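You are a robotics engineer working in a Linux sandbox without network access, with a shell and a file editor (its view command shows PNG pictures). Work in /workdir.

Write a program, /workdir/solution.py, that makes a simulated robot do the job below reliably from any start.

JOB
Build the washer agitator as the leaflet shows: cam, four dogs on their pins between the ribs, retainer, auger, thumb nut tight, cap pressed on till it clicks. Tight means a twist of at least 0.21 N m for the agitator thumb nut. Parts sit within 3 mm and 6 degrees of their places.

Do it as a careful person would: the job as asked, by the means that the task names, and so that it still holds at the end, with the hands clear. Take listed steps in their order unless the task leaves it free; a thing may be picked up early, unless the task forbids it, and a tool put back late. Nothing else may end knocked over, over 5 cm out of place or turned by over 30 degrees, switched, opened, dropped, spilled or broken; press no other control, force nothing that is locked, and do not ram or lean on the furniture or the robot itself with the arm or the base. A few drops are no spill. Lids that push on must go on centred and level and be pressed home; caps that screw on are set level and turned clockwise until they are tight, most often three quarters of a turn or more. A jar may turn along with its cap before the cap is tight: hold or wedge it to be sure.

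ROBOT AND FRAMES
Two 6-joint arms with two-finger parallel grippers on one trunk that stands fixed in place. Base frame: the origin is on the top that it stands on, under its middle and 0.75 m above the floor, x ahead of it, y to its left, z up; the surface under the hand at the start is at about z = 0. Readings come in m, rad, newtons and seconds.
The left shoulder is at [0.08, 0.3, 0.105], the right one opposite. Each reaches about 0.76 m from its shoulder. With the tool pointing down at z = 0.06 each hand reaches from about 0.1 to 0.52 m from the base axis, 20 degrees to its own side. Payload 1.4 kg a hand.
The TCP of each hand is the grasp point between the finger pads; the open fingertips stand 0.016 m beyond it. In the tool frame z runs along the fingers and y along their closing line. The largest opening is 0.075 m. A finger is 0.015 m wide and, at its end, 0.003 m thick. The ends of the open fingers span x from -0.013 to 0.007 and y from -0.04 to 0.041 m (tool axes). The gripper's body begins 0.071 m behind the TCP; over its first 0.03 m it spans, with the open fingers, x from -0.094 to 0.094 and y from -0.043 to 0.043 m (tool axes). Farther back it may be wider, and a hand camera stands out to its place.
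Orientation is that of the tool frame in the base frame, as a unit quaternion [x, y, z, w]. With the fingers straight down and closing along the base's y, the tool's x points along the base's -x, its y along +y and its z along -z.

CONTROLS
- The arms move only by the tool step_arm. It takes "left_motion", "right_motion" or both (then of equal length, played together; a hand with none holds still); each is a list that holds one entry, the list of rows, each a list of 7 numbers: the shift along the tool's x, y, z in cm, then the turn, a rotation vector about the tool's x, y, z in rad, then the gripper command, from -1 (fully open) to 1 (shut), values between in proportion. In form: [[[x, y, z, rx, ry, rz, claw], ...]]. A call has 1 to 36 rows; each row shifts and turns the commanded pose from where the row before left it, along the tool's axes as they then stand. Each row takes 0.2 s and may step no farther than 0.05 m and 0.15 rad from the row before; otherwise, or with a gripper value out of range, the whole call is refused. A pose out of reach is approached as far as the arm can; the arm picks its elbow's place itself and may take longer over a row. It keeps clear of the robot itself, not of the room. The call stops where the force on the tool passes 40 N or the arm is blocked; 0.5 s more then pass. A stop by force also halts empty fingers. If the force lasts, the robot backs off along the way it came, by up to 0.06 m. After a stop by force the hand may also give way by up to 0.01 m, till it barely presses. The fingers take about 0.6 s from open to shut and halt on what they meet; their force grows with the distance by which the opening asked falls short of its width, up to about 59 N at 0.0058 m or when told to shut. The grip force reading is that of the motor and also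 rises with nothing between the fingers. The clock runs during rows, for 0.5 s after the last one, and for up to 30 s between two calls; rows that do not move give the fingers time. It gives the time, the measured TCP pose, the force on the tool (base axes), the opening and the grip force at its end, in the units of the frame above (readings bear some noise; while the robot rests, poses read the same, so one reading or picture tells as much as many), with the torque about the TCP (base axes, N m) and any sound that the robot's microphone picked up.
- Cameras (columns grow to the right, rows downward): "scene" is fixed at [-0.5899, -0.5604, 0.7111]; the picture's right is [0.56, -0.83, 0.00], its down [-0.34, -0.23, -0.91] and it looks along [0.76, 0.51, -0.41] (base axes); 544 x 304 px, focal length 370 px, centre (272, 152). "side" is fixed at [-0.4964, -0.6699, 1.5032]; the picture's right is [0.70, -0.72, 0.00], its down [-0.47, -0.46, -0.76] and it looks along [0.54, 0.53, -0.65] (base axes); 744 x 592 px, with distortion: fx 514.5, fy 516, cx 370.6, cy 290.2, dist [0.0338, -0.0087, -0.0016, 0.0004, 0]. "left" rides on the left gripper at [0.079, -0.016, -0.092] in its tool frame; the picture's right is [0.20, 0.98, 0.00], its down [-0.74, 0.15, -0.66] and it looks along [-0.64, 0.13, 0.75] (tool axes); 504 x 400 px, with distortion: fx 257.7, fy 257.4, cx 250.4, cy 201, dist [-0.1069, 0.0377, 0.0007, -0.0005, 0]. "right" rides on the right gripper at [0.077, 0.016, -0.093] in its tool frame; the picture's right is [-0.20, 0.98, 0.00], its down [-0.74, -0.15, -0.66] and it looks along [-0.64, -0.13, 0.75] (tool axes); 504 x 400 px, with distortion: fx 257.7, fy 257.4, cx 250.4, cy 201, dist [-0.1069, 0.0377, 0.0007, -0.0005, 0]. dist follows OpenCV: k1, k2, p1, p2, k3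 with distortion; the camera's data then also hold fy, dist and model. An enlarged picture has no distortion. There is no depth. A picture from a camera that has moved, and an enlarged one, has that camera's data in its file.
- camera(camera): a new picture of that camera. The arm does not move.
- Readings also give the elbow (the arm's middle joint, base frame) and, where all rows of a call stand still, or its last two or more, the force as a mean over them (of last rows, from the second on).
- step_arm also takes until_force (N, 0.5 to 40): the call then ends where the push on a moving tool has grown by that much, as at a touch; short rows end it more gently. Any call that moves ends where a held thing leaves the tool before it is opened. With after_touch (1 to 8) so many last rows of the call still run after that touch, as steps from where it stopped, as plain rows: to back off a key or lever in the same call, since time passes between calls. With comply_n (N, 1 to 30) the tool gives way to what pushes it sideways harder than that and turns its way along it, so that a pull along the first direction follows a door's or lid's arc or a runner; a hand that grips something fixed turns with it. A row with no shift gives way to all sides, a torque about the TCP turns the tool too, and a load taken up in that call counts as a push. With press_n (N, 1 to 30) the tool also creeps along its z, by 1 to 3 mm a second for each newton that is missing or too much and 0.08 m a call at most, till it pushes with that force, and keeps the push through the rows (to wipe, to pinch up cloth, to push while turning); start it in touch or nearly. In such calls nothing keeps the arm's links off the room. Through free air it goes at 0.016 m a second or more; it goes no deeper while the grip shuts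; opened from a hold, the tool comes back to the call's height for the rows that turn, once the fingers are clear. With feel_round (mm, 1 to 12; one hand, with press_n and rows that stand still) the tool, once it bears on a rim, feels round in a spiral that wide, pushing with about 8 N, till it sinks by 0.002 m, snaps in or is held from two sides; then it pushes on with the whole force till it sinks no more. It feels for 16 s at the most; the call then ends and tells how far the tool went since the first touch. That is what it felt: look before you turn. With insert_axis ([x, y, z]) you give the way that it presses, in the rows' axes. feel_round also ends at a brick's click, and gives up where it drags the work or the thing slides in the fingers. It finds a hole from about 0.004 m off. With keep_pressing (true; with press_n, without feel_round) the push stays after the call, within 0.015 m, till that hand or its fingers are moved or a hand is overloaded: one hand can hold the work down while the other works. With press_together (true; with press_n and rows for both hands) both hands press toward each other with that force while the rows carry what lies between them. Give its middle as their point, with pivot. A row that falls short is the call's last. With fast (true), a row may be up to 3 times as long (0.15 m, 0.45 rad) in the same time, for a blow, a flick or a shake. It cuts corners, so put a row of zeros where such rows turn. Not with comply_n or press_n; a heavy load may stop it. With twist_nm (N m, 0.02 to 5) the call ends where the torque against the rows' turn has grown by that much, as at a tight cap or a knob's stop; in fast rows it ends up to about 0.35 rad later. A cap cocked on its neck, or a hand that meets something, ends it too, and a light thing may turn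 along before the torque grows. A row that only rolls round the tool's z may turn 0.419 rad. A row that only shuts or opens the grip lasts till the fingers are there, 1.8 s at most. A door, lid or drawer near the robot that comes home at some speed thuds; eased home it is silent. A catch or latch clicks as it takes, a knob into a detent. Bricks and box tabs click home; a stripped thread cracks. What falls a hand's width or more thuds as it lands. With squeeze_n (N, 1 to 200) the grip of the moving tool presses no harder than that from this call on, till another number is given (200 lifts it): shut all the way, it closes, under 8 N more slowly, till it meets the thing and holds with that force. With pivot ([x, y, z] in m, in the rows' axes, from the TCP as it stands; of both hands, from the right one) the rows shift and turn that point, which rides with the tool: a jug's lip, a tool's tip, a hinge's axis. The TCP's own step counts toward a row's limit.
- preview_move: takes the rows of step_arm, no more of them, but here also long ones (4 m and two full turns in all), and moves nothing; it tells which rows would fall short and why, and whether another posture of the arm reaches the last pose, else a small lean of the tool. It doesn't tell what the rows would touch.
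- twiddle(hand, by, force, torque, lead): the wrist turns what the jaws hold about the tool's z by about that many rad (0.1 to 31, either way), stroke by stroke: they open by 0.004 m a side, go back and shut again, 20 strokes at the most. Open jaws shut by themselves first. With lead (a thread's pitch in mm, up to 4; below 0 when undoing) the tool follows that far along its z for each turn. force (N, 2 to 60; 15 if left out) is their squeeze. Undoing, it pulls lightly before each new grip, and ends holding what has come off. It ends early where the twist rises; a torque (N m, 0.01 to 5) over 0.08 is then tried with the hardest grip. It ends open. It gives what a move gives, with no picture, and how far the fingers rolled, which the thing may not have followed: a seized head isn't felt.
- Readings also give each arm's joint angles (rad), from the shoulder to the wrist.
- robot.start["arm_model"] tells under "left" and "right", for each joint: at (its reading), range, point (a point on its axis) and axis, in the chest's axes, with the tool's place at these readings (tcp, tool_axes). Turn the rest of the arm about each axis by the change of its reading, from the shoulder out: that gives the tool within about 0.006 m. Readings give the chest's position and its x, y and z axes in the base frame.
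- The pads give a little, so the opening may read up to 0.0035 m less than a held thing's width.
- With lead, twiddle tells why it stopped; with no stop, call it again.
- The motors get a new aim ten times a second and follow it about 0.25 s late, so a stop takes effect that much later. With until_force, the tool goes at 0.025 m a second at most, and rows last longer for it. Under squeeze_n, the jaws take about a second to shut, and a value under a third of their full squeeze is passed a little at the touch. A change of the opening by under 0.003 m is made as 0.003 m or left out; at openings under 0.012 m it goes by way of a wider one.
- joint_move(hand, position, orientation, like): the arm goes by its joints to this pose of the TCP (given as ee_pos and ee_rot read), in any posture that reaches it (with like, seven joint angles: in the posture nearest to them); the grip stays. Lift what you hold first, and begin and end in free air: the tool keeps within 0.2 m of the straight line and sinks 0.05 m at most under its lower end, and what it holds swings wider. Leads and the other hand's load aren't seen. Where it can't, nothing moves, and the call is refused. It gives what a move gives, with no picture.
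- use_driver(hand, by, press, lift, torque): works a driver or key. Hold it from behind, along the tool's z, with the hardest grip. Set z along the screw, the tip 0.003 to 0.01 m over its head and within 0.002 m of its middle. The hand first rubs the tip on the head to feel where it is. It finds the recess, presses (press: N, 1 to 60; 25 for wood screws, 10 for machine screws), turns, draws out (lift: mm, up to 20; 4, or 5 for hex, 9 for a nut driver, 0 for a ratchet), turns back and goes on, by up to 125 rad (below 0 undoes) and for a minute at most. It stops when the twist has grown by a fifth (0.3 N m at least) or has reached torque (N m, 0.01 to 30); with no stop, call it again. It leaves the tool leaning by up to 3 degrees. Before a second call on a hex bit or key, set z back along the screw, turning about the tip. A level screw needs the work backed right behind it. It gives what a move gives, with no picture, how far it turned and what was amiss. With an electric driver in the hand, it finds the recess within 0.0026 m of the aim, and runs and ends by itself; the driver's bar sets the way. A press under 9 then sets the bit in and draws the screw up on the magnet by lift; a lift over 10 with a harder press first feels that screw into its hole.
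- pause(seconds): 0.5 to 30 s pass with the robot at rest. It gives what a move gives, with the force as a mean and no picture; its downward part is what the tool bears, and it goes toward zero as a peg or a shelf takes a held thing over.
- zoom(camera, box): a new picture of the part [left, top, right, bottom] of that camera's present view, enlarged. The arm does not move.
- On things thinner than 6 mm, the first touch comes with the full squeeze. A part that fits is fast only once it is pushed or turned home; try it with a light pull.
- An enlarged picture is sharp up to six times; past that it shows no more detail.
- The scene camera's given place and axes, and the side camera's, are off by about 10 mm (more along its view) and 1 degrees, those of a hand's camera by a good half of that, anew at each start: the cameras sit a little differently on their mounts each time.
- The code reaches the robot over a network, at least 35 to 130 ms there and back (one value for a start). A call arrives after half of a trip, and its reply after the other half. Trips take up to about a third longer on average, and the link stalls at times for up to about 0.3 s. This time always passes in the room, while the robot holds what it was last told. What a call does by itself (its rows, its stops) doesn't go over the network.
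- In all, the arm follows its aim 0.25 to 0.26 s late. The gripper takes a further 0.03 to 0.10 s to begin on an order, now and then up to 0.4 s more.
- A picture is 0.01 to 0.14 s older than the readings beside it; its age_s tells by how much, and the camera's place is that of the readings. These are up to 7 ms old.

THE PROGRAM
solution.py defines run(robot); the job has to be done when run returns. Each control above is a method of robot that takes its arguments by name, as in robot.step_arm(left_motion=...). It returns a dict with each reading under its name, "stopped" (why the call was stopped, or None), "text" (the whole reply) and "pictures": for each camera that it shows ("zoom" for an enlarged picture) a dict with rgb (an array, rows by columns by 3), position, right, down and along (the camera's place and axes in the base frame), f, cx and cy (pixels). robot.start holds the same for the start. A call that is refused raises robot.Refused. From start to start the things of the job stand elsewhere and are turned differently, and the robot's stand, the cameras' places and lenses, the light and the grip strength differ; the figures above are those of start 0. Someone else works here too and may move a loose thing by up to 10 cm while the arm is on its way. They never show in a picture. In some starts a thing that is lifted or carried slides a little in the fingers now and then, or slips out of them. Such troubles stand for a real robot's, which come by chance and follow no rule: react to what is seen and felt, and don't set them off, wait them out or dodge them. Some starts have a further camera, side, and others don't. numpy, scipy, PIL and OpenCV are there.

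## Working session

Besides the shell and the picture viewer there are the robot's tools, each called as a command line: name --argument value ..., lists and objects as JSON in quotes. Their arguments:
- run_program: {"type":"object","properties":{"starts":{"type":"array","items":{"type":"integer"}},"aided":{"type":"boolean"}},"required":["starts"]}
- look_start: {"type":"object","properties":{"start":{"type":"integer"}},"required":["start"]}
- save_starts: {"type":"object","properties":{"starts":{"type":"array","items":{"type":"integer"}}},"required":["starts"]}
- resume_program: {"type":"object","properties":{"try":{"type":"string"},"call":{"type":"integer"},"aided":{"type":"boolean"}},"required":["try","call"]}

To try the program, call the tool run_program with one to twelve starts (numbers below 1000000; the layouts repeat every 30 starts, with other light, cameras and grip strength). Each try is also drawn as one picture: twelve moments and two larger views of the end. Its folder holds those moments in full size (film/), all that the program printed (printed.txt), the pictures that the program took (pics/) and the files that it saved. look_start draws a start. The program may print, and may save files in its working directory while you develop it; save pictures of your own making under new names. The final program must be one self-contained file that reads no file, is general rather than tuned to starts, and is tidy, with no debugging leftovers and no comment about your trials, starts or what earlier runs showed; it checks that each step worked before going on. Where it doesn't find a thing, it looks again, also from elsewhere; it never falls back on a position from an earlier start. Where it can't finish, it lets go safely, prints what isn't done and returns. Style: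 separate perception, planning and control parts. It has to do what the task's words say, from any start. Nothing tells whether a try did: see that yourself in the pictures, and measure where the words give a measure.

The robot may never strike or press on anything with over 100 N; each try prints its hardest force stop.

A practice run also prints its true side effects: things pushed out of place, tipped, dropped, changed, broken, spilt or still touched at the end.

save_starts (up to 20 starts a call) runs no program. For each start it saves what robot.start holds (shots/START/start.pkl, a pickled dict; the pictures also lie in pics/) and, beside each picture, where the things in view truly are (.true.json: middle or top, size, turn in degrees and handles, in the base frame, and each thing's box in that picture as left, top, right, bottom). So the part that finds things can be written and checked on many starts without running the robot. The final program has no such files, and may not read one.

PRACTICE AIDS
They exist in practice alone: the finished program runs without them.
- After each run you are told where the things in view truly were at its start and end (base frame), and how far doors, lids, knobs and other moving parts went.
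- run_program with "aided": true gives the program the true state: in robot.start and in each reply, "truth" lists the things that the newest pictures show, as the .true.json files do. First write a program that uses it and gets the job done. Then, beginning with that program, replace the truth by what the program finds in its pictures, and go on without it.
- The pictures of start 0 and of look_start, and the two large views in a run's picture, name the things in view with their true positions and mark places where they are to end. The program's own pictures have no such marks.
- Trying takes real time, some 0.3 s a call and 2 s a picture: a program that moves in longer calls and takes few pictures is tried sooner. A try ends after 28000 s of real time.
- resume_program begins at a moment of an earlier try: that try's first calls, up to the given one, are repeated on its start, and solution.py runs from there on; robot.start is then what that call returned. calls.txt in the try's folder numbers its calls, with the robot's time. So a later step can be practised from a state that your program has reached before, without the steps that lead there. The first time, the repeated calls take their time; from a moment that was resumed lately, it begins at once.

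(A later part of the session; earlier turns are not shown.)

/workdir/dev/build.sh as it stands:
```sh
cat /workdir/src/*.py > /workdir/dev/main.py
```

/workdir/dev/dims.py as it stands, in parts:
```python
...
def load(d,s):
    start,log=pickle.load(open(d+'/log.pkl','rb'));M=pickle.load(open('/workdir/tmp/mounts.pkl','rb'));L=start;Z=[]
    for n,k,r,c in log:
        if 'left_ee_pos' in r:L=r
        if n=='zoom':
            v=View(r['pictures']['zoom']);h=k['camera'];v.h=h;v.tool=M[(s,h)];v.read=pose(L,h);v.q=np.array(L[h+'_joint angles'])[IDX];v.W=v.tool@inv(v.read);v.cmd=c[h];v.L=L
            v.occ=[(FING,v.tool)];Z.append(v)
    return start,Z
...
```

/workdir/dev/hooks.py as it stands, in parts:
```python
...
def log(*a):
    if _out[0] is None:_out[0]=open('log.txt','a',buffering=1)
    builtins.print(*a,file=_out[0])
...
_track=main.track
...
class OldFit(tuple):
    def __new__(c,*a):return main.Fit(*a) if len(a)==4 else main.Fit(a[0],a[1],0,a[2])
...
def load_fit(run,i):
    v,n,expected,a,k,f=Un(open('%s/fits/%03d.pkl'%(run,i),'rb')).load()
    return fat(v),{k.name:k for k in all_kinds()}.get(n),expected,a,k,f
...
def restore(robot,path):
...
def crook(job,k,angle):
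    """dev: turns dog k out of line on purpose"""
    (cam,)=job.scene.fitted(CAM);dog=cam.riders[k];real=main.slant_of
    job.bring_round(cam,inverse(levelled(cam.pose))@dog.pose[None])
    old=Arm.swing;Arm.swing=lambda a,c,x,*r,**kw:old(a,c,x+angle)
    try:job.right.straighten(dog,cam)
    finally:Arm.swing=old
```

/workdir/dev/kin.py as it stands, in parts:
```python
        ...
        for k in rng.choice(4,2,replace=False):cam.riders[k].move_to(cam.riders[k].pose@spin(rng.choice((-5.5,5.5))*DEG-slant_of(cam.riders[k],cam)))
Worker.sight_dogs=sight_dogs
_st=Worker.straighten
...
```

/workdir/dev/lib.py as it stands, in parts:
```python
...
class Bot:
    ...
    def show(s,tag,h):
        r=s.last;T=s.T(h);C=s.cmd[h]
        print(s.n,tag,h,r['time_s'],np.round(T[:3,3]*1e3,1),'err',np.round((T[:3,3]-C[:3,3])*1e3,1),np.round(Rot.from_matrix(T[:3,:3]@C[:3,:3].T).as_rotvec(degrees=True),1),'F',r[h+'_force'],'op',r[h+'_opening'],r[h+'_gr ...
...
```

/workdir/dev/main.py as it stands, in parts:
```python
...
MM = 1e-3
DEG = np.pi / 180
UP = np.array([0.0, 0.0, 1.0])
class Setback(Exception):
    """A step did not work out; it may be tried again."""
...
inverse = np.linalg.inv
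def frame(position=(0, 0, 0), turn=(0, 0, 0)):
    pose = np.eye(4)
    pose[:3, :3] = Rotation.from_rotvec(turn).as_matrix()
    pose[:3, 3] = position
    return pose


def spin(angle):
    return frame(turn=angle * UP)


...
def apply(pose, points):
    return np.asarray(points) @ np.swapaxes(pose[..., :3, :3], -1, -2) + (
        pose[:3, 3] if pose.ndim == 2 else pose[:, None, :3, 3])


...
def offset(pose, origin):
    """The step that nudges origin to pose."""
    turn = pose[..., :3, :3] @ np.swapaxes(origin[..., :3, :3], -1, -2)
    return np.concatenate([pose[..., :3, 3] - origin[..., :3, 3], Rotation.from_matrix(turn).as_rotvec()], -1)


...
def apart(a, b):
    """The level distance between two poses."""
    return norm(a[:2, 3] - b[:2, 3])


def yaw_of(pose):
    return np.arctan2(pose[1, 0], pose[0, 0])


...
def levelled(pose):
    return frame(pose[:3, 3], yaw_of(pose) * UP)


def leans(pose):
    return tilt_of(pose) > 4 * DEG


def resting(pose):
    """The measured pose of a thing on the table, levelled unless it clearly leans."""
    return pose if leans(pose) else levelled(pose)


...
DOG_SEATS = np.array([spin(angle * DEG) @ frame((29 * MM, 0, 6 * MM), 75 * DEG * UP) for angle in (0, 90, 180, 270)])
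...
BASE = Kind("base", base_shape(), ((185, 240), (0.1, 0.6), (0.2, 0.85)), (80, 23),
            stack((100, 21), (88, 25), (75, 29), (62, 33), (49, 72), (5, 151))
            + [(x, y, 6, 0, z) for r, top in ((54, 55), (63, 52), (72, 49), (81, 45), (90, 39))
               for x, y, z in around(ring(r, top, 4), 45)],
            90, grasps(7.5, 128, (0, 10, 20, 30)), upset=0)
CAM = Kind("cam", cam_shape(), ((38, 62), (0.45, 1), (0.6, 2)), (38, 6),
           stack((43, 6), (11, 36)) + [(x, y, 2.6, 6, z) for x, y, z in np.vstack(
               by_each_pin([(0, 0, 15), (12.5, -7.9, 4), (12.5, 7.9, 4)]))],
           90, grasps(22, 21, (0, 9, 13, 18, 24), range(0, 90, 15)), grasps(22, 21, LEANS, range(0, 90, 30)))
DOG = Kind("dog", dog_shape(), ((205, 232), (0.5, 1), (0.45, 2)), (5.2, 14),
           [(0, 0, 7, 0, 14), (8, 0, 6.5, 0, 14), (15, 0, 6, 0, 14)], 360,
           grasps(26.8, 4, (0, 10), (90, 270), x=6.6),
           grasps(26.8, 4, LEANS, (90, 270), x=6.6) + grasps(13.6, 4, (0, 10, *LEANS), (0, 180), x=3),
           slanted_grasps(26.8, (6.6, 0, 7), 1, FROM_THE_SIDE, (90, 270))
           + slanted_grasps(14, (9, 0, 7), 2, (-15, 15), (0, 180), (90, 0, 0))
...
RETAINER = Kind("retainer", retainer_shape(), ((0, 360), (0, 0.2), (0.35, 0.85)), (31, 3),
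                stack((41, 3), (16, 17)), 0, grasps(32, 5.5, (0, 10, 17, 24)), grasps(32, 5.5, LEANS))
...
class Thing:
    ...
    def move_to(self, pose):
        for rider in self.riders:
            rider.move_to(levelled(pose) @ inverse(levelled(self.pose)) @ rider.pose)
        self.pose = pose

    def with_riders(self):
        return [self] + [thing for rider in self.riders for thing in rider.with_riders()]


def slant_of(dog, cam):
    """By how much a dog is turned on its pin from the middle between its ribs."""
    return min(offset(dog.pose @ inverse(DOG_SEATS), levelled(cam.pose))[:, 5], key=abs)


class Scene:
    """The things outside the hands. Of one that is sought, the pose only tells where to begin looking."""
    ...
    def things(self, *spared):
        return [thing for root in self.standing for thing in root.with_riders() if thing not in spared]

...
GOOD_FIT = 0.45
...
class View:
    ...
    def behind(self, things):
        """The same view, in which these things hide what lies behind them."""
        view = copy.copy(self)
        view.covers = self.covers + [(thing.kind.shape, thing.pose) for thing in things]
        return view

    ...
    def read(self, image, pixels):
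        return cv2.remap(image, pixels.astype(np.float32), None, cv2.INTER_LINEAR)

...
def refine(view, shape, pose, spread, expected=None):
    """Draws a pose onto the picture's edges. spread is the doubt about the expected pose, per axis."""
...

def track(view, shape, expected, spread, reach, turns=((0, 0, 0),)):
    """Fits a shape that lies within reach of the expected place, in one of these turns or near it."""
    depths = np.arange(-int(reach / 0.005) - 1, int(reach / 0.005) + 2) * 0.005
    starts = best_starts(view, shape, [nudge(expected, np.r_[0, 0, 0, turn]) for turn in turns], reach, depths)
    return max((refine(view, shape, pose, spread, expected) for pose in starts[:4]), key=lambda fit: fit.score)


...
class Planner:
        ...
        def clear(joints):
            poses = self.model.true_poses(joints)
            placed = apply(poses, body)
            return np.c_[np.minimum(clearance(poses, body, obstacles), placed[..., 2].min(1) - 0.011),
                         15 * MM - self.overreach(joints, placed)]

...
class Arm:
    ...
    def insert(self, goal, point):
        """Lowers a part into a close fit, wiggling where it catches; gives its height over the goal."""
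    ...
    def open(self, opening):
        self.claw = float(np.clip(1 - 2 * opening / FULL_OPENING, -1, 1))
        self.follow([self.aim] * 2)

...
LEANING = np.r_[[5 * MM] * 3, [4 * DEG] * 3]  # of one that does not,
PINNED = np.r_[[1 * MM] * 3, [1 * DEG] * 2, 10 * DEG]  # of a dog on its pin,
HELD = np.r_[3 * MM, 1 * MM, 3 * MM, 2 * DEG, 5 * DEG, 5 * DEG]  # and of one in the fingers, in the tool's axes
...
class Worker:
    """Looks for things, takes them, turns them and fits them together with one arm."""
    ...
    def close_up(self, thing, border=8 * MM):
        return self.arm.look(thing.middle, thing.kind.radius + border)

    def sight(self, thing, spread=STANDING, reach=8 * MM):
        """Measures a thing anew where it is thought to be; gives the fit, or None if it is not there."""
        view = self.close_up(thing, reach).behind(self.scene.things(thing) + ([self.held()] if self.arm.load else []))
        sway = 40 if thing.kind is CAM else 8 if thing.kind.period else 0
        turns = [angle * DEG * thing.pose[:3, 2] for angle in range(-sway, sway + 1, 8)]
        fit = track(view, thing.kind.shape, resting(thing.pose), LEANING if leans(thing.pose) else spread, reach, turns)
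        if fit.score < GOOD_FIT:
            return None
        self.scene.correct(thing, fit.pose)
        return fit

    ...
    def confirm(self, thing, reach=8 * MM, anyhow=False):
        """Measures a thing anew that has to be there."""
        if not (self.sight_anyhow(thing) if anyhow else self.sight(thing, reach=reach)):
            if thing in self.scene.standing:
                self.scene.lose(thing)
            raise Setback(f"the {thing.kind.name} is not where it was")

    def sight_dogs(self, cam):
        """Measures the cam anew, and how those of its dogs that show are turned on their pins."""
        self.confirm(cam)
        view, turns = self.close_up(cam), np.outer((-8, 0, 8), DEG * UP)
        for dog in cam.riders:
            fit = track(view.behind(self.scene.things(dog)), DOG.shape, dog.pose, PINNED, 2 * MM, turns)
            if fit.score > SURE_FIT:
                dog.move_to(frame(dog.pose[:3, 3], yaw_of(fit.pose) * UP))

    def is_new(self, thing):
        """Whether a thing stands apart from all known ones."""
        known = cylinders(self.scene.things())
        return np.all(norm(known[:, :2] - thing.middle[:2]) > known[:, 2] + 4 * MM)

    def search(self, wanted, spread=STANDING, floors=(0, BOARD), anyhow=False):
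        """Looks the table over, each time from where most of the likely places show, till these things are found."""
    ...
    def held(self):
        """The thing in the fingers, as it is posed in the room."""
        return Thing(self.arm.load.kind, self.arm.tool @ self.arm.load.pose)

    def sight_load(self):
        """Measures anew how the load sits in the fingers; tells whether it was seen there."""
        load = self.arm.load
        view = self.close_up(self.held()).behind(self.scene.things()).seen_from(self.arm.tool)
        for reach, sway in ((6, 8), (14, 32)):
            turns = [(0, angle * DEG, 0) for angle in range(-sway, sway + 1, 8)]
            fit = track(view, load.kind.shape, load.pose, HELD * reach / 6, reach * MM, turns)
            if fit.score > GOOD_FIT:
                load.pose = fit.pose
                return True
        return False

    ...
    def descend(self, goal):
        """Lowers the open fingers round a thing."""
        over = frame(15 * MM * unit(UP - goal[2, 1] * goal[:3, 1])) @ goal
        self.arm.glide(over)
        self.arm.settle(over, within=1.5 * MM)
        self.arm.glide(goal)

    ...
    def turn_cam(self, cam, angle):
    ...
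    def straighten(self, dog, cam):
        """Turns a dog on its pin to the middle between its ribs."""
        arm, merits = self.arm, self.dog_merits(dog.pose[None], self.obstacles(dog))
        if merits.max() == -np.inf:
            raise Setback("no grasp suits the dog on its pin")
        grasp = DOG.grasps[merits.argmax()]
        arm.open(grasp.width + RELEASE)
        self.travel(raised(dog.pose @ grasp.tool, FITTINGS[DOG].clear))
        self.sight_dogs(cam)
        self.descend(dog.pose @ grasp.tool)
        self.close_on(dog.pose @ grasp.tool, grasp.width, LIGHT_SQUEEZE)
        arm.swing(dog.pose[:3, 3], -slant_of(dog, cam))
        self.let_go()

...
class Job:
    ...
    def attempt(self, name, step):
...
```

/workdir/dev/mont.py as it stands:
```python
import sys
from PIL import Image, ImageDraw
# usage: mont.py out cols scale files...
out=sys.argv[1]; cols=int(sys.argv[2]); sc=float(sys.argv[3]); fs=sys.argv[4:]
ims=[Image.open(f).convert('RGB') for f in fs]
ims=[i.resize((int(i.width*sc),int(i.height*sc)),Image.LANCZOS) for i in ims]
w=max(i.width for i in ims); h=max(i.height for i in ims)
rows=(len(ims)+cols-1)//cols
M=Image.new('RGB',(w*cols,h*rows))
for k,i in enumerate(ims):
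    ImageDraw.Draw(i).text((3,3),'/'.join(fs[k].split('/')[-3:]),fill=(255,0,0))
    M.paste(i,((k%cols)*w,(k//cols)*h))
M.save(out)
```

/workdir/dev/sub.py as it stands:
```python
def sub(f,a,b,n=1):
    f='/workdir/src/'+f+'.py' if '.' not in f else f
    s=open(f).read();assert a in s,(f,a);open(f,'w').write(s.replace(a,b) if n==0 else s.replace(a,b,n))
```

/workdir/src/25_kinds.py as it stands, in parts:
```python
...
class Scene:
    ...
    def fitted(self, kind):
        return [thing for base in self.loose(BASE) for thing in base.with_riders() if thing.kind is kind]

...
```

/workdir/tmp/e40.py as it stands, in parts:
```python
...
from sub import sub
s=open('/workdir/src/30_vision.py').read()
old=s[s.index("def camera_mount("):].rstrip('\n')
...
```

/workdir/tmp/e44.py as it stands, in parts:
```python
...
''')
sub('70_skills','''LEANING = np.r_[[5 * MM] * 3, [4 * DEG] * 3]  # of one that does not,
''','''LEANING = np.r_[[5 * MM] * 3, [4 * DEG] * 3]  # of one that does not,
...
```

```bash
cd /workdir; d=runs/045_start155; grep -E "^  #[0-9]+ c(47[2-9]|48[0-9]|49[0-9]|50[0-3]) " $d/log.txt | sed 's/  */ /g' | cut -c1-140; grep -E "^c(484|488|491|496|497) " $d/truth.txt | cut -c1-80; n=$(grep -E "^  #[0-9]+ c491 " $d/log.txt | head -1 | sed 's/ *#\([0-9]*\).*/\1/'); python3 dev/mont.py tmp/m155.png 3 1.0 $d/fits/$(printf %03d $((n-1))).jpg $d/fits/$(printf %03d $n).jpg $d/fits/$(printf %03d $((n+4))).jpg
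```

```text
 #122 c472 sight cam 0.79 (219.0 -126.6 71.6 y-91.5 t0.4) d [-0. -0. -0.] [ 0.4 0.2 -0. ] 0.9s
 #123 c473 sight_dogs dog 0.71 (248.4 -127.4 77.8 y72.2 t0.3) d [0.4 0. 0.1] [ 0.2 0.2 -0. ] 0.2s
 #124 c473 sight_dogs dog 0.71 (218.0 -155.7 77.9 y-17.5 t0.2) d [-0.2 -0. 0.2] [-0.2 -0.1 0.1] 0.2s
 #125 c473 sight_dogs dog 0.77 (219.1 -97.5 77.9 y164.0 t0.1) d [-0.7 0.2 0.2] [-0.1 0. 0.2] 0.2s
 #126 c473 sight_dogs dog 0.77 (190.4 -125.6 77.8 y-101.1 t0.1) d [0.4 0.3 0.2] [0.1 0.1 5.4] 0.2s
 #127 c476 sight cam 0.76 (220.1 -125.9 71.3 y-91.6 t0.5) d [ 1.1 0.7 -0.3] [ 0.4 0.3 -0.1] 0.8s
 #128 c481 sight cam 0.80 (219.8 -125.0 71.5 y-91.3 t0.5) d [-0.3 0.9 0.2] [0.4 0.2 0.3] 0.7s
 #129 c488 sight cam 0.70 (218.1 -126.2 71.4 y179.2 t0.4) d [-1.7 -1.2 -0.2] [0.3 0.3 0.5] 0.8s
 #130 c491 sight cam 0.67 (218.6 -124.1 71.5 y171.6 t0.6) d [0.5 2.2 0.1] [ 0.5 0.3 -7.6] 0.8s
 #131 c492 sight_dogs dog 0.27 (214.6 -152.2 77.7 y-15.4 t0.0) d [0.3 0.5 0.1] [-0. 0. 9.3] 0.2s
 #132 c492 sight_dogs dog 0.39 (190.7 -120.4 77.3 y-104.4 t0.4) d [ 0.8 -0.6 -0.2] [ 0.2 0.3 10.1] 0.2s
 #133 c492 sight_dogs dog 0.27 (246.8 -127.9 77.5 y78.7 t0.1) d [-0.4 0.4 -0. ] [-0.1 -0. 11.7] 0.2s
 #134 c492 sight_dogs dog 0.33 (222.6 -95.9 77.2 y169.0 t0.2) d [-0.2 -0.5 -0.3] [ 0.1 -0.1 7. ] 0.2s
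 #135 c502 sight cam 0.72 (220.0 -126.3 71.6 y178.8 t0.5) d [ 1.5 -2.3 0.1] [0.5 0.2 7.3] 0.8s
 #136 c503 sight_dogs dog 0.73 (219.5 -155.3 77.6 y-17.6 t0.2) d [0. 0. 0.] [-0. 0.2 -0.1] 0.2s
 #137 c503 sight_dogs dog 0.68 (191.1 -126.2 77.7 y-106.5 t0.3) d [ 0.1 -0.4 0.2] [0.2 0.2 0.7] 0.2s
 #138 c503 sight_dogs dog 0.70 (249.1 -127.5 77.5 y76.1 t0.4) d [ 0. -0.5 -0.1] [0.2 0.4 1.8] 0.2s
 #139 c503 sight_dogs dog 0.72 (220.3 -97.9 77.5 y166.3 t0.1) d [-0.3 -0.5 -0.1] [-0. -0.1 -2.9] 0.2s
c484 base [ 217 -131   76] y168.0 t0; cam [ 217 -131   90] y2.0 t0; dog [ 209 -1
c488 base [ 217 -131   76] y168.0 t0; cam [ 217 -131   90] y2.0 t0; dog [ 209 -1
c491 base [ 217 -131   76] y168.0 t0; cam [ 217 -131   90] y2.0 t0; dog [ 209 -1
c496 base [ 217 -131   76] y168.0 t0; cam [ 217 -131   90] y2.0 t0; dog [ 209 -1
c497 base [ 217 -131   76] y168.0 t0; cam [ 218 -132   90] y-1.0 t0; dog [ 212 -
```

View /workdir/tmp/m155.png

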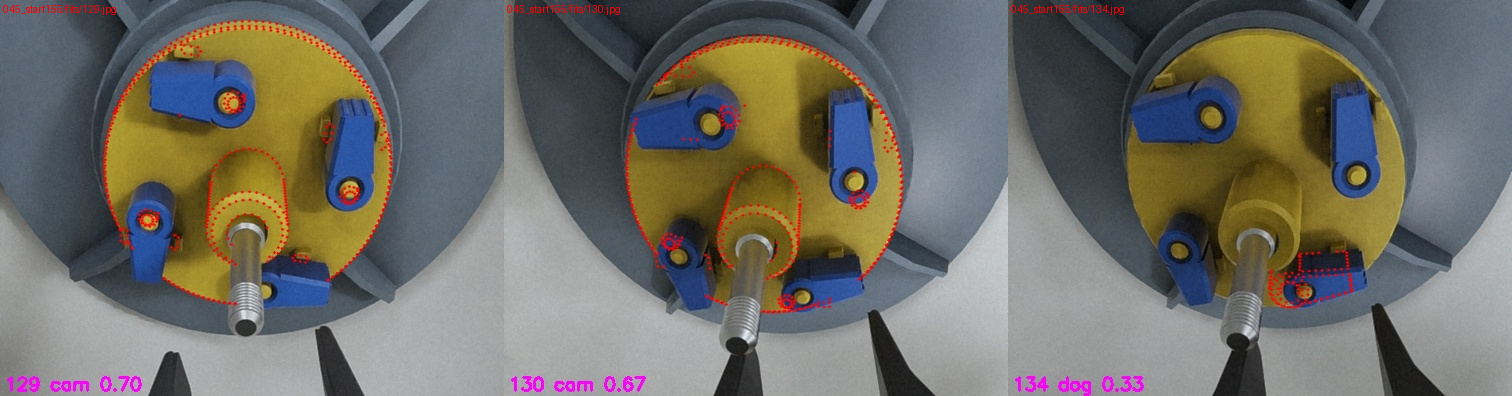

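```bash
cd /workdir; sed -n 1,98p src/20_shapes.py
```

```text
# ======================================================================================
# Perception: shapes, given in mm. A piece has edges to look for and may hide other edges.
# ======================================================================================

class Wire:
    """An edge along a chain of corners."""

    def __init__(self, corners):
        self.corners = np.array(corners, float) * MM

    def edges(self, eye, gap):
        """Points about gap apart and the edge's direction at each."""
        sides = np.diff(self.corners, axis=0)
        run = np.r_[0, np.cumsum(norm(sides))]
        count = max(1, round(run[-1] / gap))
        at = (np.arange(count) + 0.5) * run[-1] / count
        side = np.searchsorted(run, at) - 1
        along = unit(sides)[side]
        return self.corners[side] + (at - run[side])[:, None] * along, along

    def hides(self, points, eye):
        return np.zeros(len(points), bool)


class Hull:
    """A convex solid round its corners, without edges of its own."""

    def __init__(self, corners):
        self.planes = ConvexHull(np.array(corners, float) * MM).equations

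    def edges(self, eye, gap):
        return np.empty((0, 3)), np.empty((0, 3))

    def hides(self, points, eye):
        height = points @ self.planes[:, :3].T + self.planes[:, 3] + 0.1 * MM
        climb = (eye - points) @ self.planes[:, :3].T
        crossing = -height / np.where(climb == 0, 1e-12, climb)
        enters = np.where(climb < 0, crossing, 0).max(1)
        return np.maximum(enters, 0) < np.where(climb >= 0, crossing, 1).min(1)


class Lathe:
    """A solid of revolution; its profile (radius, height) runs up the outside."""
    CELL = 0.1 * MM
    RAY_STEPS = np.r_[0.3, 0.6, 1, 1.5, np.arange(2, 20), np.arange(20, 120, 2)] * MM

    def __init__(self, profile, centre=(0, 0, 0), faint=()):
        self.profile = np.array(profile, float) * MM
        self.centre = np.array(centre, float) * MM
        self.circles = [c for i, c in enumerate(self.profile) if c[0] > 0 and i not in faint]
        outline = np.round(self.profile / self.CELL).astype(np.int32) + (0, 1)
        section = cv2.fillPoly(np.zeros(outline.max(0)[::-1] + 3, np.uint8), [outline], 1)
        self.section = cv2.erode(section, np.ones((3, 3), np.uint8)) > 0

    def edges(self, eye, gap):
        points, along = [], []
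        for radius, height in self.circles:
            points.append(ring(radius, height, max(12, int(2 * np.pi * radius / gap))))
            along.append(np.cross(UP, points[-1]) / radius)
        x, y, z = eye - self.centre
        for (r0, z0), (r1, z1) in zip(self.profile, self.profile[1:]):
            if z1 - z0 < 1.5 * MM:
                continue
            grazing = (r0 + (r1 - r0) * (z - z0) / (z1 - z0)) / max(np.hypot(x, y), MM)
            for side in (-1, 1) if abs(grazing) < 1 else ():
                outline = apply(spin(np.arctan2(y, x) + side * np.arccos(grazing)), [(r0, 0, z0), (r1, 0, z1)])
                found = Wire(outline / MM).edges(eye, gap)
                points.append(found[0])
                along.append(found[1])
        return np.vstack(points) + self.centre, np.vstack(along)

    def hides(self, points, eye):
        start, ray = points - self.centre, unit(eye - points)
        near = np.abs(np.cross(start, unit(ray * (1, 1, 0)))[:, 2]) < self.profile[:, 0].max()
        probes = (start[near, None] + ray[near, None] * self.RAY_STEPS[:, None]) / self.CELL
        rows = np.clip(probes[..., 2] + 1.5, 0, self.section.shape[0] - 1).astype(int)
        columns = np.clip(np.hypot(probes[..., 0], probes[..., 1]) + 0.5, 0, self.section.shape[1] - 1).astype(int)
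        near[near] = self.section[rows, columns].any(1)
        return near


def around(corners, angle):
    return apply(spin(angle * DEG), corners)


def base_shape():
    pieces = [Lathe([(0, 13.2), (100, 13.2), (100, 16.7), (49, 32.7), (49, 58), (45.1, 58), (45.1, 70), (43.1, 72),
                     (5, 72), (5, 111.2), (3.75, 112.2), (3.75, 150), (2.5, 151.3), (0, 151.3)])]
    fin = [(95.2, 16.7), (95.2, 31), (72, 47), (48, 55), (48, 30.7)]
    for angle in (45, 135, 225, 315):
        faces = [around([(r, side, z) for r, z in fin], angle) for side in (-1.6, 1.6)]
        pieces += [Hull(np.vstack(faces)), Wire(faces[0][:4]), Wire(faces[1][:4])]
    return pieces


DOG_SEATS = np.array([spin(angle * DEG) @ frame((29 * MM, 0, 6 * MM), 75 * DEG * UP) for angle in (0, 90, 180, 270)])
```

```bash
cd /workdir; cat > tmp/e46.py <<'EOF'
import sys; sys.path.insert(0,'/workdir/dev')
from sub import sub
sub('20_shapes','''def around(corners, angle):
''','''class Placed:
    """A piece of another shape, at a pose within this one."""

    def __init__(self, piece, pose):
        self.piece, self.pose, self.back = piece, pose, inverse(pose)

    def edges(self, eye, gap):
        points, along = self.piece.edges(apply(self.back, eye), gap)
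        return apply(self.pose, points), along @ self.pose[:3, :3].T

    def hides(self, points, eye):
        return self.piece.hides(apply(self.back, points), apply(self.back, eye))


def around(corners, angle):
''')
sub('70_skills','''        """Measures a thing anew where it is thought to be; gives the fit, or None if it is not there."""
        view = self.close_up(thing, reach).behind(self.scene.things(thing) + ([self.held()] if self.arm.load else []))
        sway =''','''        """Measures a thing anew where it is thought to be; gives the fit, or None if it is not there.

        Dogs count as part of the cam, since they hide the pins and ribs that tell how it is turned.
        """
        pose, dogs = resting(thing.pose), [rider for rider in thing.riders if rider.kind is DOG]
        shape = thing.kind.shape + [Placed(piece, inverse(pose) @ dog.pose) for dog in dogs for piece in DOG.shape]
        covers = self.scene.things(thing, *dogs) + ([self.held()] if self.arm.load else [])
        view = self.close_up(thing, reach).behind(covers)
        sway =''')
sub('70_skills','''        fit = track(view, thing.kind.shape, resting(thing.pose), LEANING if leans(thing.pose) else spread, reach, turns)
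''','''        fit = track(view, shape, pose, LEANING if leans(thing.pose) else spread, reach, turns)
''')
EOF
mkdir -p tmp/src_045; cp src/*.py tmp/src_045/; python3 tmp/e46.py; sh dev/build.sh; awk 'length>120' dev/main.py; sed -n 100,117p src/10_geometry.py
cat > dev/camyaw.py <<'EOF'
"""offline: cam sightings with dogs on, with the dogs as covers (logged) and as part of the shape"""
import sys,re,glob,time;sys.path.insert(0,'/workdir/dev')
import hooks;from hooks import *
for d in sorted(sum([glob.glob('/workdir/runs/%s*'%a) for a in sys.argv[1:]],[])):
    truth={}
    for l in open(d+'/truth.txt'):
        m=re.search(r'cam \[ *(-?\d+) +(-?\d+) +(-?\d+)\] y(-?[\d.]+)',l)
        if m and int(m[3])==90:truth[int(l.split()[0][1:])]=float(m[4])
    for m in re.finditer(r'#(\d+) c(\d+) sight cam',open(d+'/log.txt').read()):
        i,c=int(m[1]),int(m[2])
        if c not in truth:continue
        v,kind,expected,a,k,f=load_fit(d,i)
        on=lambda s,p:s is DOG.shape and abs(apart(p,expected)-.029)<.004 and abs(p[2,3]-expected[2,3]-.006)<.004
        dogs=[p for s,p in v.covers if on(s,p)]
        if not dogs:continue
        ret=any(s is RETAINER.shape and apart(p,expected)<.01 for s,p in v.covers)
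        v.covers=[(s,p) for s,p in v.covers if not on(s,p)]
        t=time.process_time();g=hooks._track(v,CAM.shape+[Placed(q,inverse(expected)@p) for p in dogs for q in DOG.shape],expected,*a,**k);t=time.process_time()-t
        e=lambda f:(yaw_of(f.pose)/DEG-truth[c]+45)%90-45
        print(d[-3:],i,c,len(dogs)+ret,'%.2f %.2f %.1f %.1f'%(f.score,g.score,e(f),e(g)),'%.2f %.2f %.2f'%tuple(offset(g.pose,f.pose)[:3]*1e3),'%.1f'%t,flush=True)
EOF
(timeout 560 python3 dev/camyaw.py 045_start14 > tmp/cy1.txt 2>&1 &); timeout 560 python3 dev/camyaw.py 045_start15 > tmp/cy2.txt 2>&1; sleep 10; wc -l tmp/cy?.txt; tail -3 tmp/cy2.txt
```

```text
def leans(pose):
    return tilt_of(pose) > 4 * DEG


def resting(pose):
    """The measured pose of a thing on the table, levelled unless it clearly leans."""
    return pose if leans(pose) else levelled(pose)


def ring(radius, height, count):
    angles = np.arange(count) * 2 * np.pi / count
    return np.c_[radius * np.cos(angles), radius * np.sin(angles), np.full(count, height)]


def grid(*axes):
    return np.array(list(itertools.product(*axes)), float)


  170 tmp/cy1.txt
  166 tmp/cy2.txt
  336 total
155 143 516 5 0.82 0.72 -0.2 0.1 0.06 0.05 -0.18 1.5
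155 145 519 5 0.80 0.70 -0.2 0.2 0.03 -0.01 -0.12 1.4
155 147 536 5 0.81 0.77 -0.3 0.3 0.04 -0.01 -0.05 1.4
```

```bash
cd /workdir; python3 - <<'EOF'
import numpy as np
A=np.vstack([np.loadtxt('tmp/cy%d.txt'%i) for i in(1,2)])
for n in range(1,6):
    B=A[A[:,3]==n]
    print(n,len(B),'score old %.2f min %.2f new %.2f min %.2f'%(B[:,4].mean(),B[:,4].min(),B[:,5].mean(),B[:,5].min()),'yaw err old sd %.2f max %.1f new sd %.2f max %.1f'%(B[:,6].std(),abs(B[:,6]).max(),B[:,7].std(),abs(B[:,7]).max()),'dpos rms',np.sqrt((B[:,8:11]**2).mean(0)).round(2),'max',abs(B[:,8:11]).max(0),'t %.1f'%B[:,11].mean())
np.set_printoptions(suppress=True,linewidth=200)
print(A[(abs(A[:,6]-A[:,7])>1.5)|(A[:,5]<.55)])
EOF
```

```text
1 42 score old 0.76 min 0.68 new 0.72 min 0.63 yaw err old sd 0.73 max 2.1 new sd 0.76 max 2.3 dpos rms [0.01 0.02 0.06] max [0.04 0.08 0.16] t 1.0
2 60 score old 0.76 min 0.66 new 0.70 min 0.54 yaw err old sd 0.89 max 2.4 new sd 0.95 max 2.3 dpos rms [0.07 0.14 0.17] max [0.28 0.69 0.73] t 1.1
3 72 score old 0.76 min 0.66 new 0.67 min 0.55 yaw err old sd 0.92 max 2.8 new sd 1.00 max 2.9 dpos rms [0.15 0.16 0.26] max [0.62 0.68 1.04] t 1.3
4 126 score old 0.76 min 0.65 new 0.65 min 0.53 yaw err old sd 1.31 max 10.4 new sd 0.98 max 3.4 dpos rms [0.17 0.14 0.3 ] max [0.74 0.67 1.16] t 1.4
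5 36 score old 0.76 min 0.61 new 0.70 min 0.57 yaw err old sd 2.55 max 9.6 new sd 1.62 max 8.1 dpos rms [0.11 0.12 0.3 ] max [0.41 0.57 0.98] t 1.4
[[144.    81.   288.     2.     0.75   0.54   1.5    1.5   -0.    -0.     0.     1.1 ]
 [144.   139.   537.     5.     0.68   0.64   7.6    1.1   -0.    -0.01   0.01   1.4 ]
 [146.   114.   484.     4.     0.74   0.54   1.4    1.5    0.05   0.08   0.26   1.3 ]
 [146.   189.   650.     5.     0.61   0.63   5.6    0.6   -0.03  -0.02   0.09   1.3 ]
 [147.   170.   601.     5.     0.67   0.62   1.2   -0.4   -0.41  -0.19   0.69   1.5 ]
 [147.   172.   617.     5.     0.66   0.66   9.6    0.    -0.02  -0.01   0.05   1.5 ]
 [149.    99.   428.     4.     0.77   0.53   0.6   -2.6   -0.01  -0.     0.09   1.5 ]
 [150.   146.   575.     5.     0.81   0.74   0.7    8.1    0.01   0.04  -0.06   1.4 ]
 [152.   110.   436.     3.     0.66   0.68   0.7   -1.    -0.01   0.01  -0.     1.2 ]
 [154.   144.   505.     5.     0.83   0.82   9.6    1.4   -0.01  -0.     0.01   1.4 ]
 [155.   129.   488.     4.     0.7    0.72  -2.8   -0.1   -0.04   0.     0.2    1.5 ]
 [155.   130.   491.     4.     0.67   0.73 -10.4    0.4    0.02  -0.03   0.29   1.5 ]]
```

```bash
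cd /workdir; cp tmp/src_045/70_skills.py src/70_skills.py; cat > tmp/e47.py <<'EOF'
import sys; sys.path.insert(0,'/workdir/dev')
from sub import sub
s=open('/workdir/src/70_skills.py').read()
a=s.index('    def sight_dogs(self, cam):');b=s.index('    def is_new(self, thing):')
sub('70_skills',s[a:b],'''    def sight_dogs(self, cam):
        """Measures the cam's turn by its dogs, which hide its pins, then each dog's own; gives the dogs that show."""
        self.confirm(cam)
        view, pose, seen = self.close_up(cam), levelled(cam.pose), []
        turns = np.outer(range(-16, 17, 8), DEG * UP)
        whole = CAM.shape + [Placed(piece, inverse(pose) @ dog.pose) for dog in cam.riders for piece in DOG.shape]
        cam.move_to(track(view.behind(self.scene.things(*cam.with_riders())), whole, pose, PINNED, 2 * MM, turns).pose)
        for dog in cam.riders:
            fit = track(view.behind(self.scene.things(dog)), DOG.shape, dog.pose, PINNED, 2 * MM, turns[1:-1])
            if fit.score > GOOD_FIT:
                dog.move_to(frame(dog.pose[:3, 3], yaw_of(fit.pose) * UP))
                seen.append(dog)
        return seen

''')
sub('70_skills','''        self.sight_dogs(cam)
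        self.descend(dog.pose @ grasp.tool)
''','''        if dog not in self.sight_dogs(cam):
            raise Setback("the dog cannot be seen on its pin")
        self.descend(dog.pose @ grasp.tool)
''')
sub('70_skills','''# of a dog on its pin,''','''# of one that can only turn,''')
EOF
python3 tmp/e47.py; sh dev/build.sh; awk 'length>120' dev/main.py
cat > dev/dogcheck.py <<'EOF'
"""offline: sight_dogs on logged pictures, the cam's yaw being off at first"""
import sys,re,glob,time;sys.path.insert(0,'/workdir/dev')
import hooks;from hooks import *
import main
scores=[]
def tr(*a,**k):f=hooks._track(*a,**k);scores.append(f.score);return f
main.track=tr;rng=np.random.default_rng(0)
raw=Worker.sight_dogs.__closure__[[c.cell_contents.__name__ if callable(c.cell_contents) else '' for c in Worker.sight_dogs.__closure__].index('sight_dogs')].cell_contents
for d in sorted(sum([glob.glob('/workdir/runs/%s*'%a) for a in sys.argv[1:]],[])):
    L=open(d+'/log.txt').read()
    for m in re.finditer(r'#(\d+) c\d+ sight cam.*\n((?:  #.*sight_dogs dog.*\n){4}).*sight_dogs seen .* true (.*)',L):
        i=int(m[1]);true=eval(m[3]);cam=Thing(CAM,load_fit(d,i)[5].pose);v=load_fit(d,i+1)[0]
        cam.riders=[Thing(DOG,levelled(cam.pose)@s) for s in DOG_SEATS]
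        base=Thing(BASE,[p for s,p in v.covers if s is BASE.shape][0],[cam]);v.covers=v.covers[:1]
        cam.move_to(cam.pose@spin(rng.choice((-10,-5,0,5,10))*DEG))
        w=Worker.__new__(Worker);w.scene=Scene();w.scene.standing=[base];w.confirm=lambda t:None;w.close_up=lambda t:v;scores.clear()
        seen=raw(w,cam)
        for dog,s in zip(cam.riders,scores[1:]):
            az=np.degrees(np.arctan2(*(dog.middle-cam.middle)[1::-1]));a,t=min(true,key=lambda x:abs((x[0]-az+180)%360-180))
            print(d[-3:],i,'%.2f %.2f %.1f %.1f %.1f'%(scores[0],s,(az-a+180)%360-180,slant_of(dog,cam)/DEG,t),flush=True)
EOF
(timeout 500 python3 dev/dogcheck.py 045_start14 > tmp/cy1.txt 2>&1 &); timeout 500 python3 dev/dogcheck.py 045_start15 044 > tmp/cy2.txt 2>&1; sleep 15; python3 - <<'EOF'
import numpy as np
np.set_printoptions(suppress=True,linewidth=200)
A=np.vstack([np.loadtxt('/workdir/tmp/cy%d.txt'%i) for i in(1,2)]);e=A[:,5]-A[:,6]
print(len(A),'whole score min',A[:,2].min(),'dog score pct',np.percentile(A[:,3],(0,2,10,50)),'az err',A[:,4].mean().round(2),A[:,4].std().round(2),abs(A[:,4]).max(),'slant err',e.mean().round(2),e.std().round(2),abs(e).max())
print(A[(abs(e)>1.5)|(A[:,3]<.56)|(abs(A[:,4])>4.5)])
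EOF
```

```text
316 whole score min 0.48 dog score pct [0.52 0.58 0.63 0.72] az err 1.11 1.41 4.6 slant err -0.17 0.7 3.1
[[146.   128.     0.52   0.54   2.7   -4.7   -5.  ]
 [146.   133.     0.55   0.52   2.5   -4.7   -5.  ]
 [146.   143.     0.48   0.54   0.5    1.3    0.  ]
 [147.   127.     0.6    0.64   1.4    0.2    2.  ]
 [147.   153.     0.63   0.69   1.2    0.4    2.  ]
 [153.   115.     0.67   0.76   4.6   -1.8   -1.  ]
 [154.   122.     0.71   0.73  -0.9   -0.7    1.  ]
 [154.   122.     0.71   0.76   0.2    0.1    2.  ]
 [154.   122.     0.71   0.72   3.5    0.3    2.  ]
 [154.   122.     0.71   0.74   3.    -4.7   -3.  ]
 [154.   127.     0.67   0.67  -1.3   -0.9    1.  ]
 [154.   127.     0.67   0.73   0.2    0.3    2.  ]
 [154.   127.     0.67   0.8    3.5    0.1    2.  ]
 [154.   127.     0.67   0.73   2.6   -4.8   -3.  ]
 [154.   132.     0.68   0.72  -0.2   -0.8    1.  ]
 [154.   132.     0.68   0.73   1.9    0.3    2.  ]
 [155.   130.     0.48   0.76  -1.3    2.1   -1.  ]
 [155.   130.     0.48   0.73  -3.2    0.2   -2.  ]
 [155.   130.     0.48   0.8   -1.5    2.8    1.  ]
 [155.   130.     0.48   0.69  -1.5    7.3    5.  ]]
```

```bash
cd /workdir; cp src/70_skills.py tmp/70_a.py; cat > tmp/e48.py <<'EOF'
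import sys; sys.path.insert(0,'/workdir/dev')
from sub import sub
sub('70_skills','''        for dog in cam.riders:
            fit = track(view.behind(self.scene.things(dog))''','''        cam.move_to(refine(view.behind(self.scene.things(cam)), CAM.shape, cam.pose, PINNED).pose)
        for dog in cam.riders:
            fit = track(view.behind(self.scene.things(dog))''')
EOF
python3 tmp/e48.py; sh dev/build.sh
(timeout 500 python3 dev/dogcheck.py 045_start14 > tmp/cy1.txt 2>&1 &); timeout 500 python3 dev/dogcheck.py 045_start15 044 > tmp/cy2.txt 2>&1; sleep 15; python3 - <<'EOF'
import numpy as np
np.set_printoptions(suppress=True,linewidth=200)
A=np.vstack([np.loadtxt('/workdir/tmp/cy%d.txt'%i) for i in(1,2)]);e=A[:,5]-A[:,6]
print(len(A),'whole score min',A[:,2].min(),'dog score pct',np.percentile(A[:,3],(0,2,10,50)),'az err',A[:,4].mean().round(2),A[:,4].std().round(2),abs(A[:,4]).max(),'slant err',e.mean().round(2),e.std().round(2),abs(e).max())
print(A[(abs(e)>1.5)|(A[:,3]<.56)|(abs(A[:,4])>4.5)])
EOF
```

```text
316 whole score min 0.48 dog score pct [0.51 0.58 0.63 0.71] az err 1.05 1.39 4.2 slant err -0.1 0.56 3.1
[[146.   128.     0.52   0.55   2.9   -4.9   -5.  ]
 [146.   133.     0.55   0.51   2.6   -4.9   -5.  ]
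 [155.   130.     0.48   0.76  -1.4    2.1   -1.  ]
 [155.   130.     0.48   0.73  -3.2    0.2   -2.  ]
 [155.   130.     0.48   0.8   -1.5    2.8    1.  ]
 [155.   130.     0.48   0.69  -1.5    7.2    5.  ]]
```

```bash
cd /workdir; cat > tmp/e49.py <<'EOF'
import sys; sys.path.insert(0,'/workdir/dev')
from sub import sub
s=open('/workdir/src/70_skills.py').read()
a=s.index('    def sight_dogs(self, cam):');b=s.index('    def is_new(self, thing):')
sub('70_skills',s[a:b],'''    def sight_dogs(self, cam):
        """Measures anew how the cam and each of its dogs are turned; gives the dogs that show.

        The dogs hide most of the pins, so the cam is first fitted together with them.
        """
        self.confirm(cam)
        view, pose, seen = self.close_up(cam), levelled(cam.pose), []
        whole = CAM.shape + [Placed(piece, inverse(pose) @ dog.pose) for dog in cam.riders for piece in DOG.shape]
        fit = track(view.behind(self.scene.things(*cam.with_riders())), whole, pose, PINNED, 2 * MM, sways(40, UP))
        cam.move_to(fit.pose)
        cam.move_to(refine(view.behind(self.scene.things(cam)), CAM.shape, cam.pose, PINNED).pose)
        for dog in cam.riders:
            fit = track(view.behind(self.scene.things(dog)), DOG.shape, dog.pose, PINNED, 2 * MM, sways(8, UP))
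            if fit.score > GOOD_FIT:
                dog.move_to(frame(dog.pose[:3, 3], yaw_of(fit.pose) * UP))
                seen.append(dog)
        return seen

''')
sub('70_skills','''        sway = 40 if thing.kind is CAM else 8 if thing.kind.period else 0
        turns = [angle * DEG * thing.pose[:3, 2] for angle in range(-sway, sway + 1, 8)]
''','''        turns = sways(40 if thing.kind is CAM else 8 if thing.kind.period else 0, thing.pose[:3, 2])
''')
sub('70_skills','''            turns = [(0, angle * DEG, 0) for angle in range(-sway, sway + 1, 8)]
            fit = track(view, load.kind.shape, load.pose, HELD * reach / 6, reach * MM, turns)
''','''            fit = track(view, load.kind.shape, load.pose, HELD * reach / 6, reach * MM, sways(sway, (0, 1, 0)))
''')
sub('30_vision','''def track(view, shape, expected''','''def sways(degrees, axis):
    """Turns about an axis, up to so far either way, near enough to each other for one to catch the edges."""
    return np.outer(np.arange(-degrees, degrees + 1, 8) * DEG, axis)


def track(view, shape, expected''')
EOF
python3 tmp/e49.py; sh dev/build.sh; awk 'length>120' dev/main.py; python3 -m pyflakes dev/main.py 2>&1 | head
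(timeout 500 python3 dev/dogcheck.py 045_start14 > tmp/cy1.txt 2>&1 &); timeout 500 python3 dev/dogcheck.py 045_start15 044 > tmp/cy2.txt 2>&1; sleep 20; python3 - <<'EOF'
import numpy as np
np.set_printoptions(suppress=True,linewidth=200)
A=np.vstack([np.loadtxt('/workdir/tmp/cy%d.txt'%i) for i in(1,2)]);e=A[:,5]-A[:,6]
print(len(A),'whole score min',A[:,2].min(),'dog score pct',np.percentile(A[:,3],(0,2,10,50)),'az err',A[:,4].mean().round(2),A[:,4].std().round(2),abs(A[:,4]).max(),'slant err',e.mean().round(2),e.std().round(2),abs(e).max())
print(A[(abs(e)>1.5)|(abs(A[:,4])>4.5)])
EOF
cd tmp/kin; python3 /workdir/dev/kin.py none 3 1 2 | cut -c1-200; cd /workdir; diff tmp/solution_042.py dev/main.py | grep -c '^[<>]'
```

```text
python3.13: No module named pyflakes
316 whole score min 0.48 dog score pct [0.51 0.58 0.63 0.71] az err 1.08 1.35 4.2 slant err -0.14 0.49 1.4
[]
104Traceback (most recent call last):
  File "/workdir/dev/kin.py", line 83, in <module>
    t=time.time();ev=trial(s,sys.argv[1]);print(s,'%.0fs'%(time.time()-t),'room %.2f'%S['room'],ev,flush=True)
                     ~~~~~^^^^^^^^^^^^^^^
  File "/workdir/dev/kin.py", line 80, in trial
    job.run();return EV
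    ~~~~~~~^^
  File "/workdir/dev/main.py", line 1800, in run
    while self.steps and self.attempt(*self.steps[0]):
                         ~~~~~~~~~~~~^^^^^^^^^^^^^^^^
  File "/workdir/dev/main.py", line 1817, in attempt
    step()
    ~~~~^^
  File "/workdir/dev/main.py", line 2014, in line_up_dogs
    self.right.straighten(dog, cam)
    ~~~~~~~~~~~~~~~~~~~~~^^^^^^^^^^
  File "/workdir/dev/kin.py", line 58, in st
    def st(w,dog,cam):_st(w,dog,cam);dog.move_to(dog.pose@spin(-slant_of(dog,cam)));EV.append('st')
                      ~~~^^^^^^^^^^^
  File "/workdir/dev/main.py", line 1677, in straighten
    if dog not in self.sight_dogs(cam):
       ^^^^^^^^^^^^^^^^^^^^^^^^^^^^^^^
TypeError: argument of type 'NoneType' is not iterable
```

```bash
cd /workdir; sed -i 's/^Worker.sight_dogs=sight_dogs/Worker.sight_dogs=lambda w,cam:(sight_dogs(w,cam),cam.riders)[1]/' dev/kin.py; (cd tmp/kin; python3 /workdir/dev/kin.py none 3 1 2 | cut -c1-200); cat > solution.py <<'EOF'
import sys; sys.path.insert(0,'/workdir/dev')
from hooks import *
def run(robot):
    job=restore(robot,'/workdir/runs/045_start155/state_c471.pkl')
    (cam,)=job.scene.fitted(CAM)
    job.attempt('line up',job.line_up_dogs)
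    for k,(a,turn) in enumerate([(6,-60),(-6,80),(5,-80),(-5,45)]):
        job.attempt('CROOK',lambda:crook(job,k,a*DEG))
        job.attempt('TURN',lambda:job.right.turn_cam(cam,turn*DEG))
        job.attempt('line up',job.line_up_dogs)
    job.attempt('retainer',lambda:job.fit(RETAINER))
EOF
```

```text
1 22s room -0.00 ['st', 'st']
2 49s room -0.01 ['st', 'st']
```

resume_program --try "045_start155" --call 471 --aided true

```text
start 155: the program ran to its end; ended at 1126 s after 311 calls; force stops 0; side effects: none; picture: runs/046_start155/film.png
truly, at the start (base frame, m): agitator base middle [0.217, -0.131, 0.076], turned 168.0 degrees; agitator cam middle [0.276, 0.253, 0.026], turned -90.0 degrees; agitator dog middle [0.373, 0.273, 0.015], turned 0.0 degrees; agitator dog middle [0.373, 0.221, 0.015], turned 0.0 degrees; agitator dog middle [0.373, 0.169, 0.015], turned 0.0 degrees; agitator dog middle [0.373, 0.117, 0.015], turned 0.0 degrees; dog retainer middle [0.293, 0.143, 0.017], turned -171.0 degrees; agitator auger middle [0.29, -0.455, 0.05], turned -73.0 degrees; agitator thumb nut middle [0.282, -0.577, 0.016], turned -73.0 degrees; agitator cap middle [0.365, -0.549, 0.024], turned -73.0 degrees; dog parts board middle [0.32, 0.195, 0.006], turned -90.0 degrees; dish sponge middle [0.568, 0.202, 0.016]; spray bottle trigger middle [0.556, -0.443, 0.225], turned to -0.0 degrees (shut 0.0, open 20.0); auger parts board middle [0.302, -0.493, 0.006], turned -73.0 degrees; spray bottle middle [0.592, -0.448, 0.135], turned -8.0 degrees; washing machine agitator leaflet middle [0.574, -0.103, 0.133], turned -91.0 degrees
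truly, at the end (base frame, m): agitator base middle [0.217, -0.131, 0.076], turned 168.0 degrees; agitator cam middle [0.217, -0.132, 0.09], turned 49.0 degrees; agitator dog middle [0.19, -0.116, 0.085], turned -147.0 degrees; agitator dog middle [0.233, -0.104, 0.085], turned 125.0 degrees; agitator dog middle [0.203, -0.159, 0.085], turned -56.0 degrees; agitator dog middle [0.245, -0.147, 0.085], turned 36.0 degrees; dog retainer middle [0.218, -0.132, 0.102], turned 136.0 degrees; agitator auger middle [0.29, -0.455, 0.05], turned -73.0 degrees; agitator thumb nut middle [0.282, -0.577, 0.016], turned -73.0 degrees; agitator cap middle [0.365, -0.549, 0.024], turned -73.0 degrees; dog parts board middle [0.32, 0.195, 0.006], turned -90.0 degrees; washing machine agitator leaflet middle [0.574, -0.103, 0.133], turned -91.0 degrees; dish sponge middle [0.568, 0.202, 0.016]; auger parts board middle [0.302, -0.493, 0.006], turned -73.0 degrees
truly, parts that move: spray bottle trigger turns from 0 (shut) to 20 (open) degrees: -0 at the start, -0 to -0 on the way, -0 at the end
```

```bash
cd /workdir; cp tmp/solution_042.py solution.py; d=$(ls -d runs/046_* | head -1); grep -E "^==|^!!|sight_dogs (seen|LOG)|STOP" $d/log.txt | sed 's/ t=.*//; s/\.0)/)/g; s/sight_dogs //; s/[(),]//g' | cut -c1-130
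```

```text
== c471 line up
   c472-473 seen [-168 5.4 -79 -1.1 10 -1.4 101 0.6] true [-170 5 -80 -1 10 -2 100 0]
   c491-492 seen [-166 -0.8 -76 -1.8 14 0.1 104 5.1] true [-166 -1 -75 -2 14 0 103 5]
   c502-503 seen [-165 -1.3 -75 -1.9 15 -0.1 104 -1.2] true [-167 -1 -75 -2 14 0 106 -1]
== c503 CROOK
   c519-520 seen [-166 -0.6 -76 -1.2 13 -2.3 103 0.4] true [-167 -1 -76 -1 14 -2 104 0]
== c529 TURN
== c544 line up
   c545-546 seen [-138 -1.2 -48 7.2 41 -0.8 131 0.9] true [-139 -1 -48 8 41 -1 131 1]
   c568-569 seen [-140 0.4 -49 -1 40 6.8 129 -0.8] true [-140 0 -48 -1 39 7 128 -1]
   c578-579 seen [-139 0.4 -49 -1.1 40 0.4 130 -0.7] true [-139 1 -51 -1 39 1 131 -1]
== c579 CROOK
   c597-598 seen [-147 -1.7 -57 0.7 32 -1.1 122 1.3] true [-147 -1 -56 1 33 -1 122 1]
== c607 TURN
== c622 line up
   c623-624 seen [-164 2.3 -73 0.4 16 2.5 105 -4.1] true [-163 2 -73 0 16 2 106 -4]
   c627-628 seen [-164 1.8 -74 0.5 16 2.3 105 -4.3] true [-163 2 -73 0 16 2 106 -4]
   c638-639 seen [-164 2 -74 0.5 16 2.4 105 -1] true [-163 3 -73 1 14 3 104 0]
== c639 CROOK
   c656-657 seen [-168 -0.7 -77 2.3 12 1.7 102 2.5] true [-169 -1 -76 2 13 2 101 3]
== c667 TURN
== c680 line up
   c681-682 seen [-159 2.7 -69 7.8 20 2.4 110 0.3] true [-159 3 -70 8 19 3 110 0]
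   c703-704 seen [-161 -0.2 -70 2.4 19 6.2 109 2.7] true [-159 0 -69 3 16 6 109 3]
   c715-716 seen [-161 -0.2 -71 2.5 19 0.8 109 2.6] true [-161 -1 -71 2 19 1 109 2]
== c716 CROOK
   c719-720 seen [-161 0.1 -70 2.8 19 0.6 109 2.7] true [-161 -1 -71 2 19 1 109 2]
== c729 TURN
== c747 line up
   c748-749 seen [-119 -0 -28 2 61 1.1 151 -0.1] true [-116 0 -28 2 59 1 149 -1]
== c749 retainer
```

```bash
cd /workdir; sh dev/build.sh; cp dev/main.py solution.py; cp solution.py tmp/solution_047.py; mkdir -p tmp/src_047; cp src/*.py tmp/src_047/; python3 -c "import runpy;print(runpy.run_path('solution.py')['run'])"; grep -nE "workdir|hooks|truth|pickle|np\.(load|save)|imwrite" solution.py; wc -l solution.py; md5sum solution.py
```

```text
<function run at 0x7f98a5f32840>
2041 solution.py
1e6a066560c00d0cd1a2519054549856  solution.py
```

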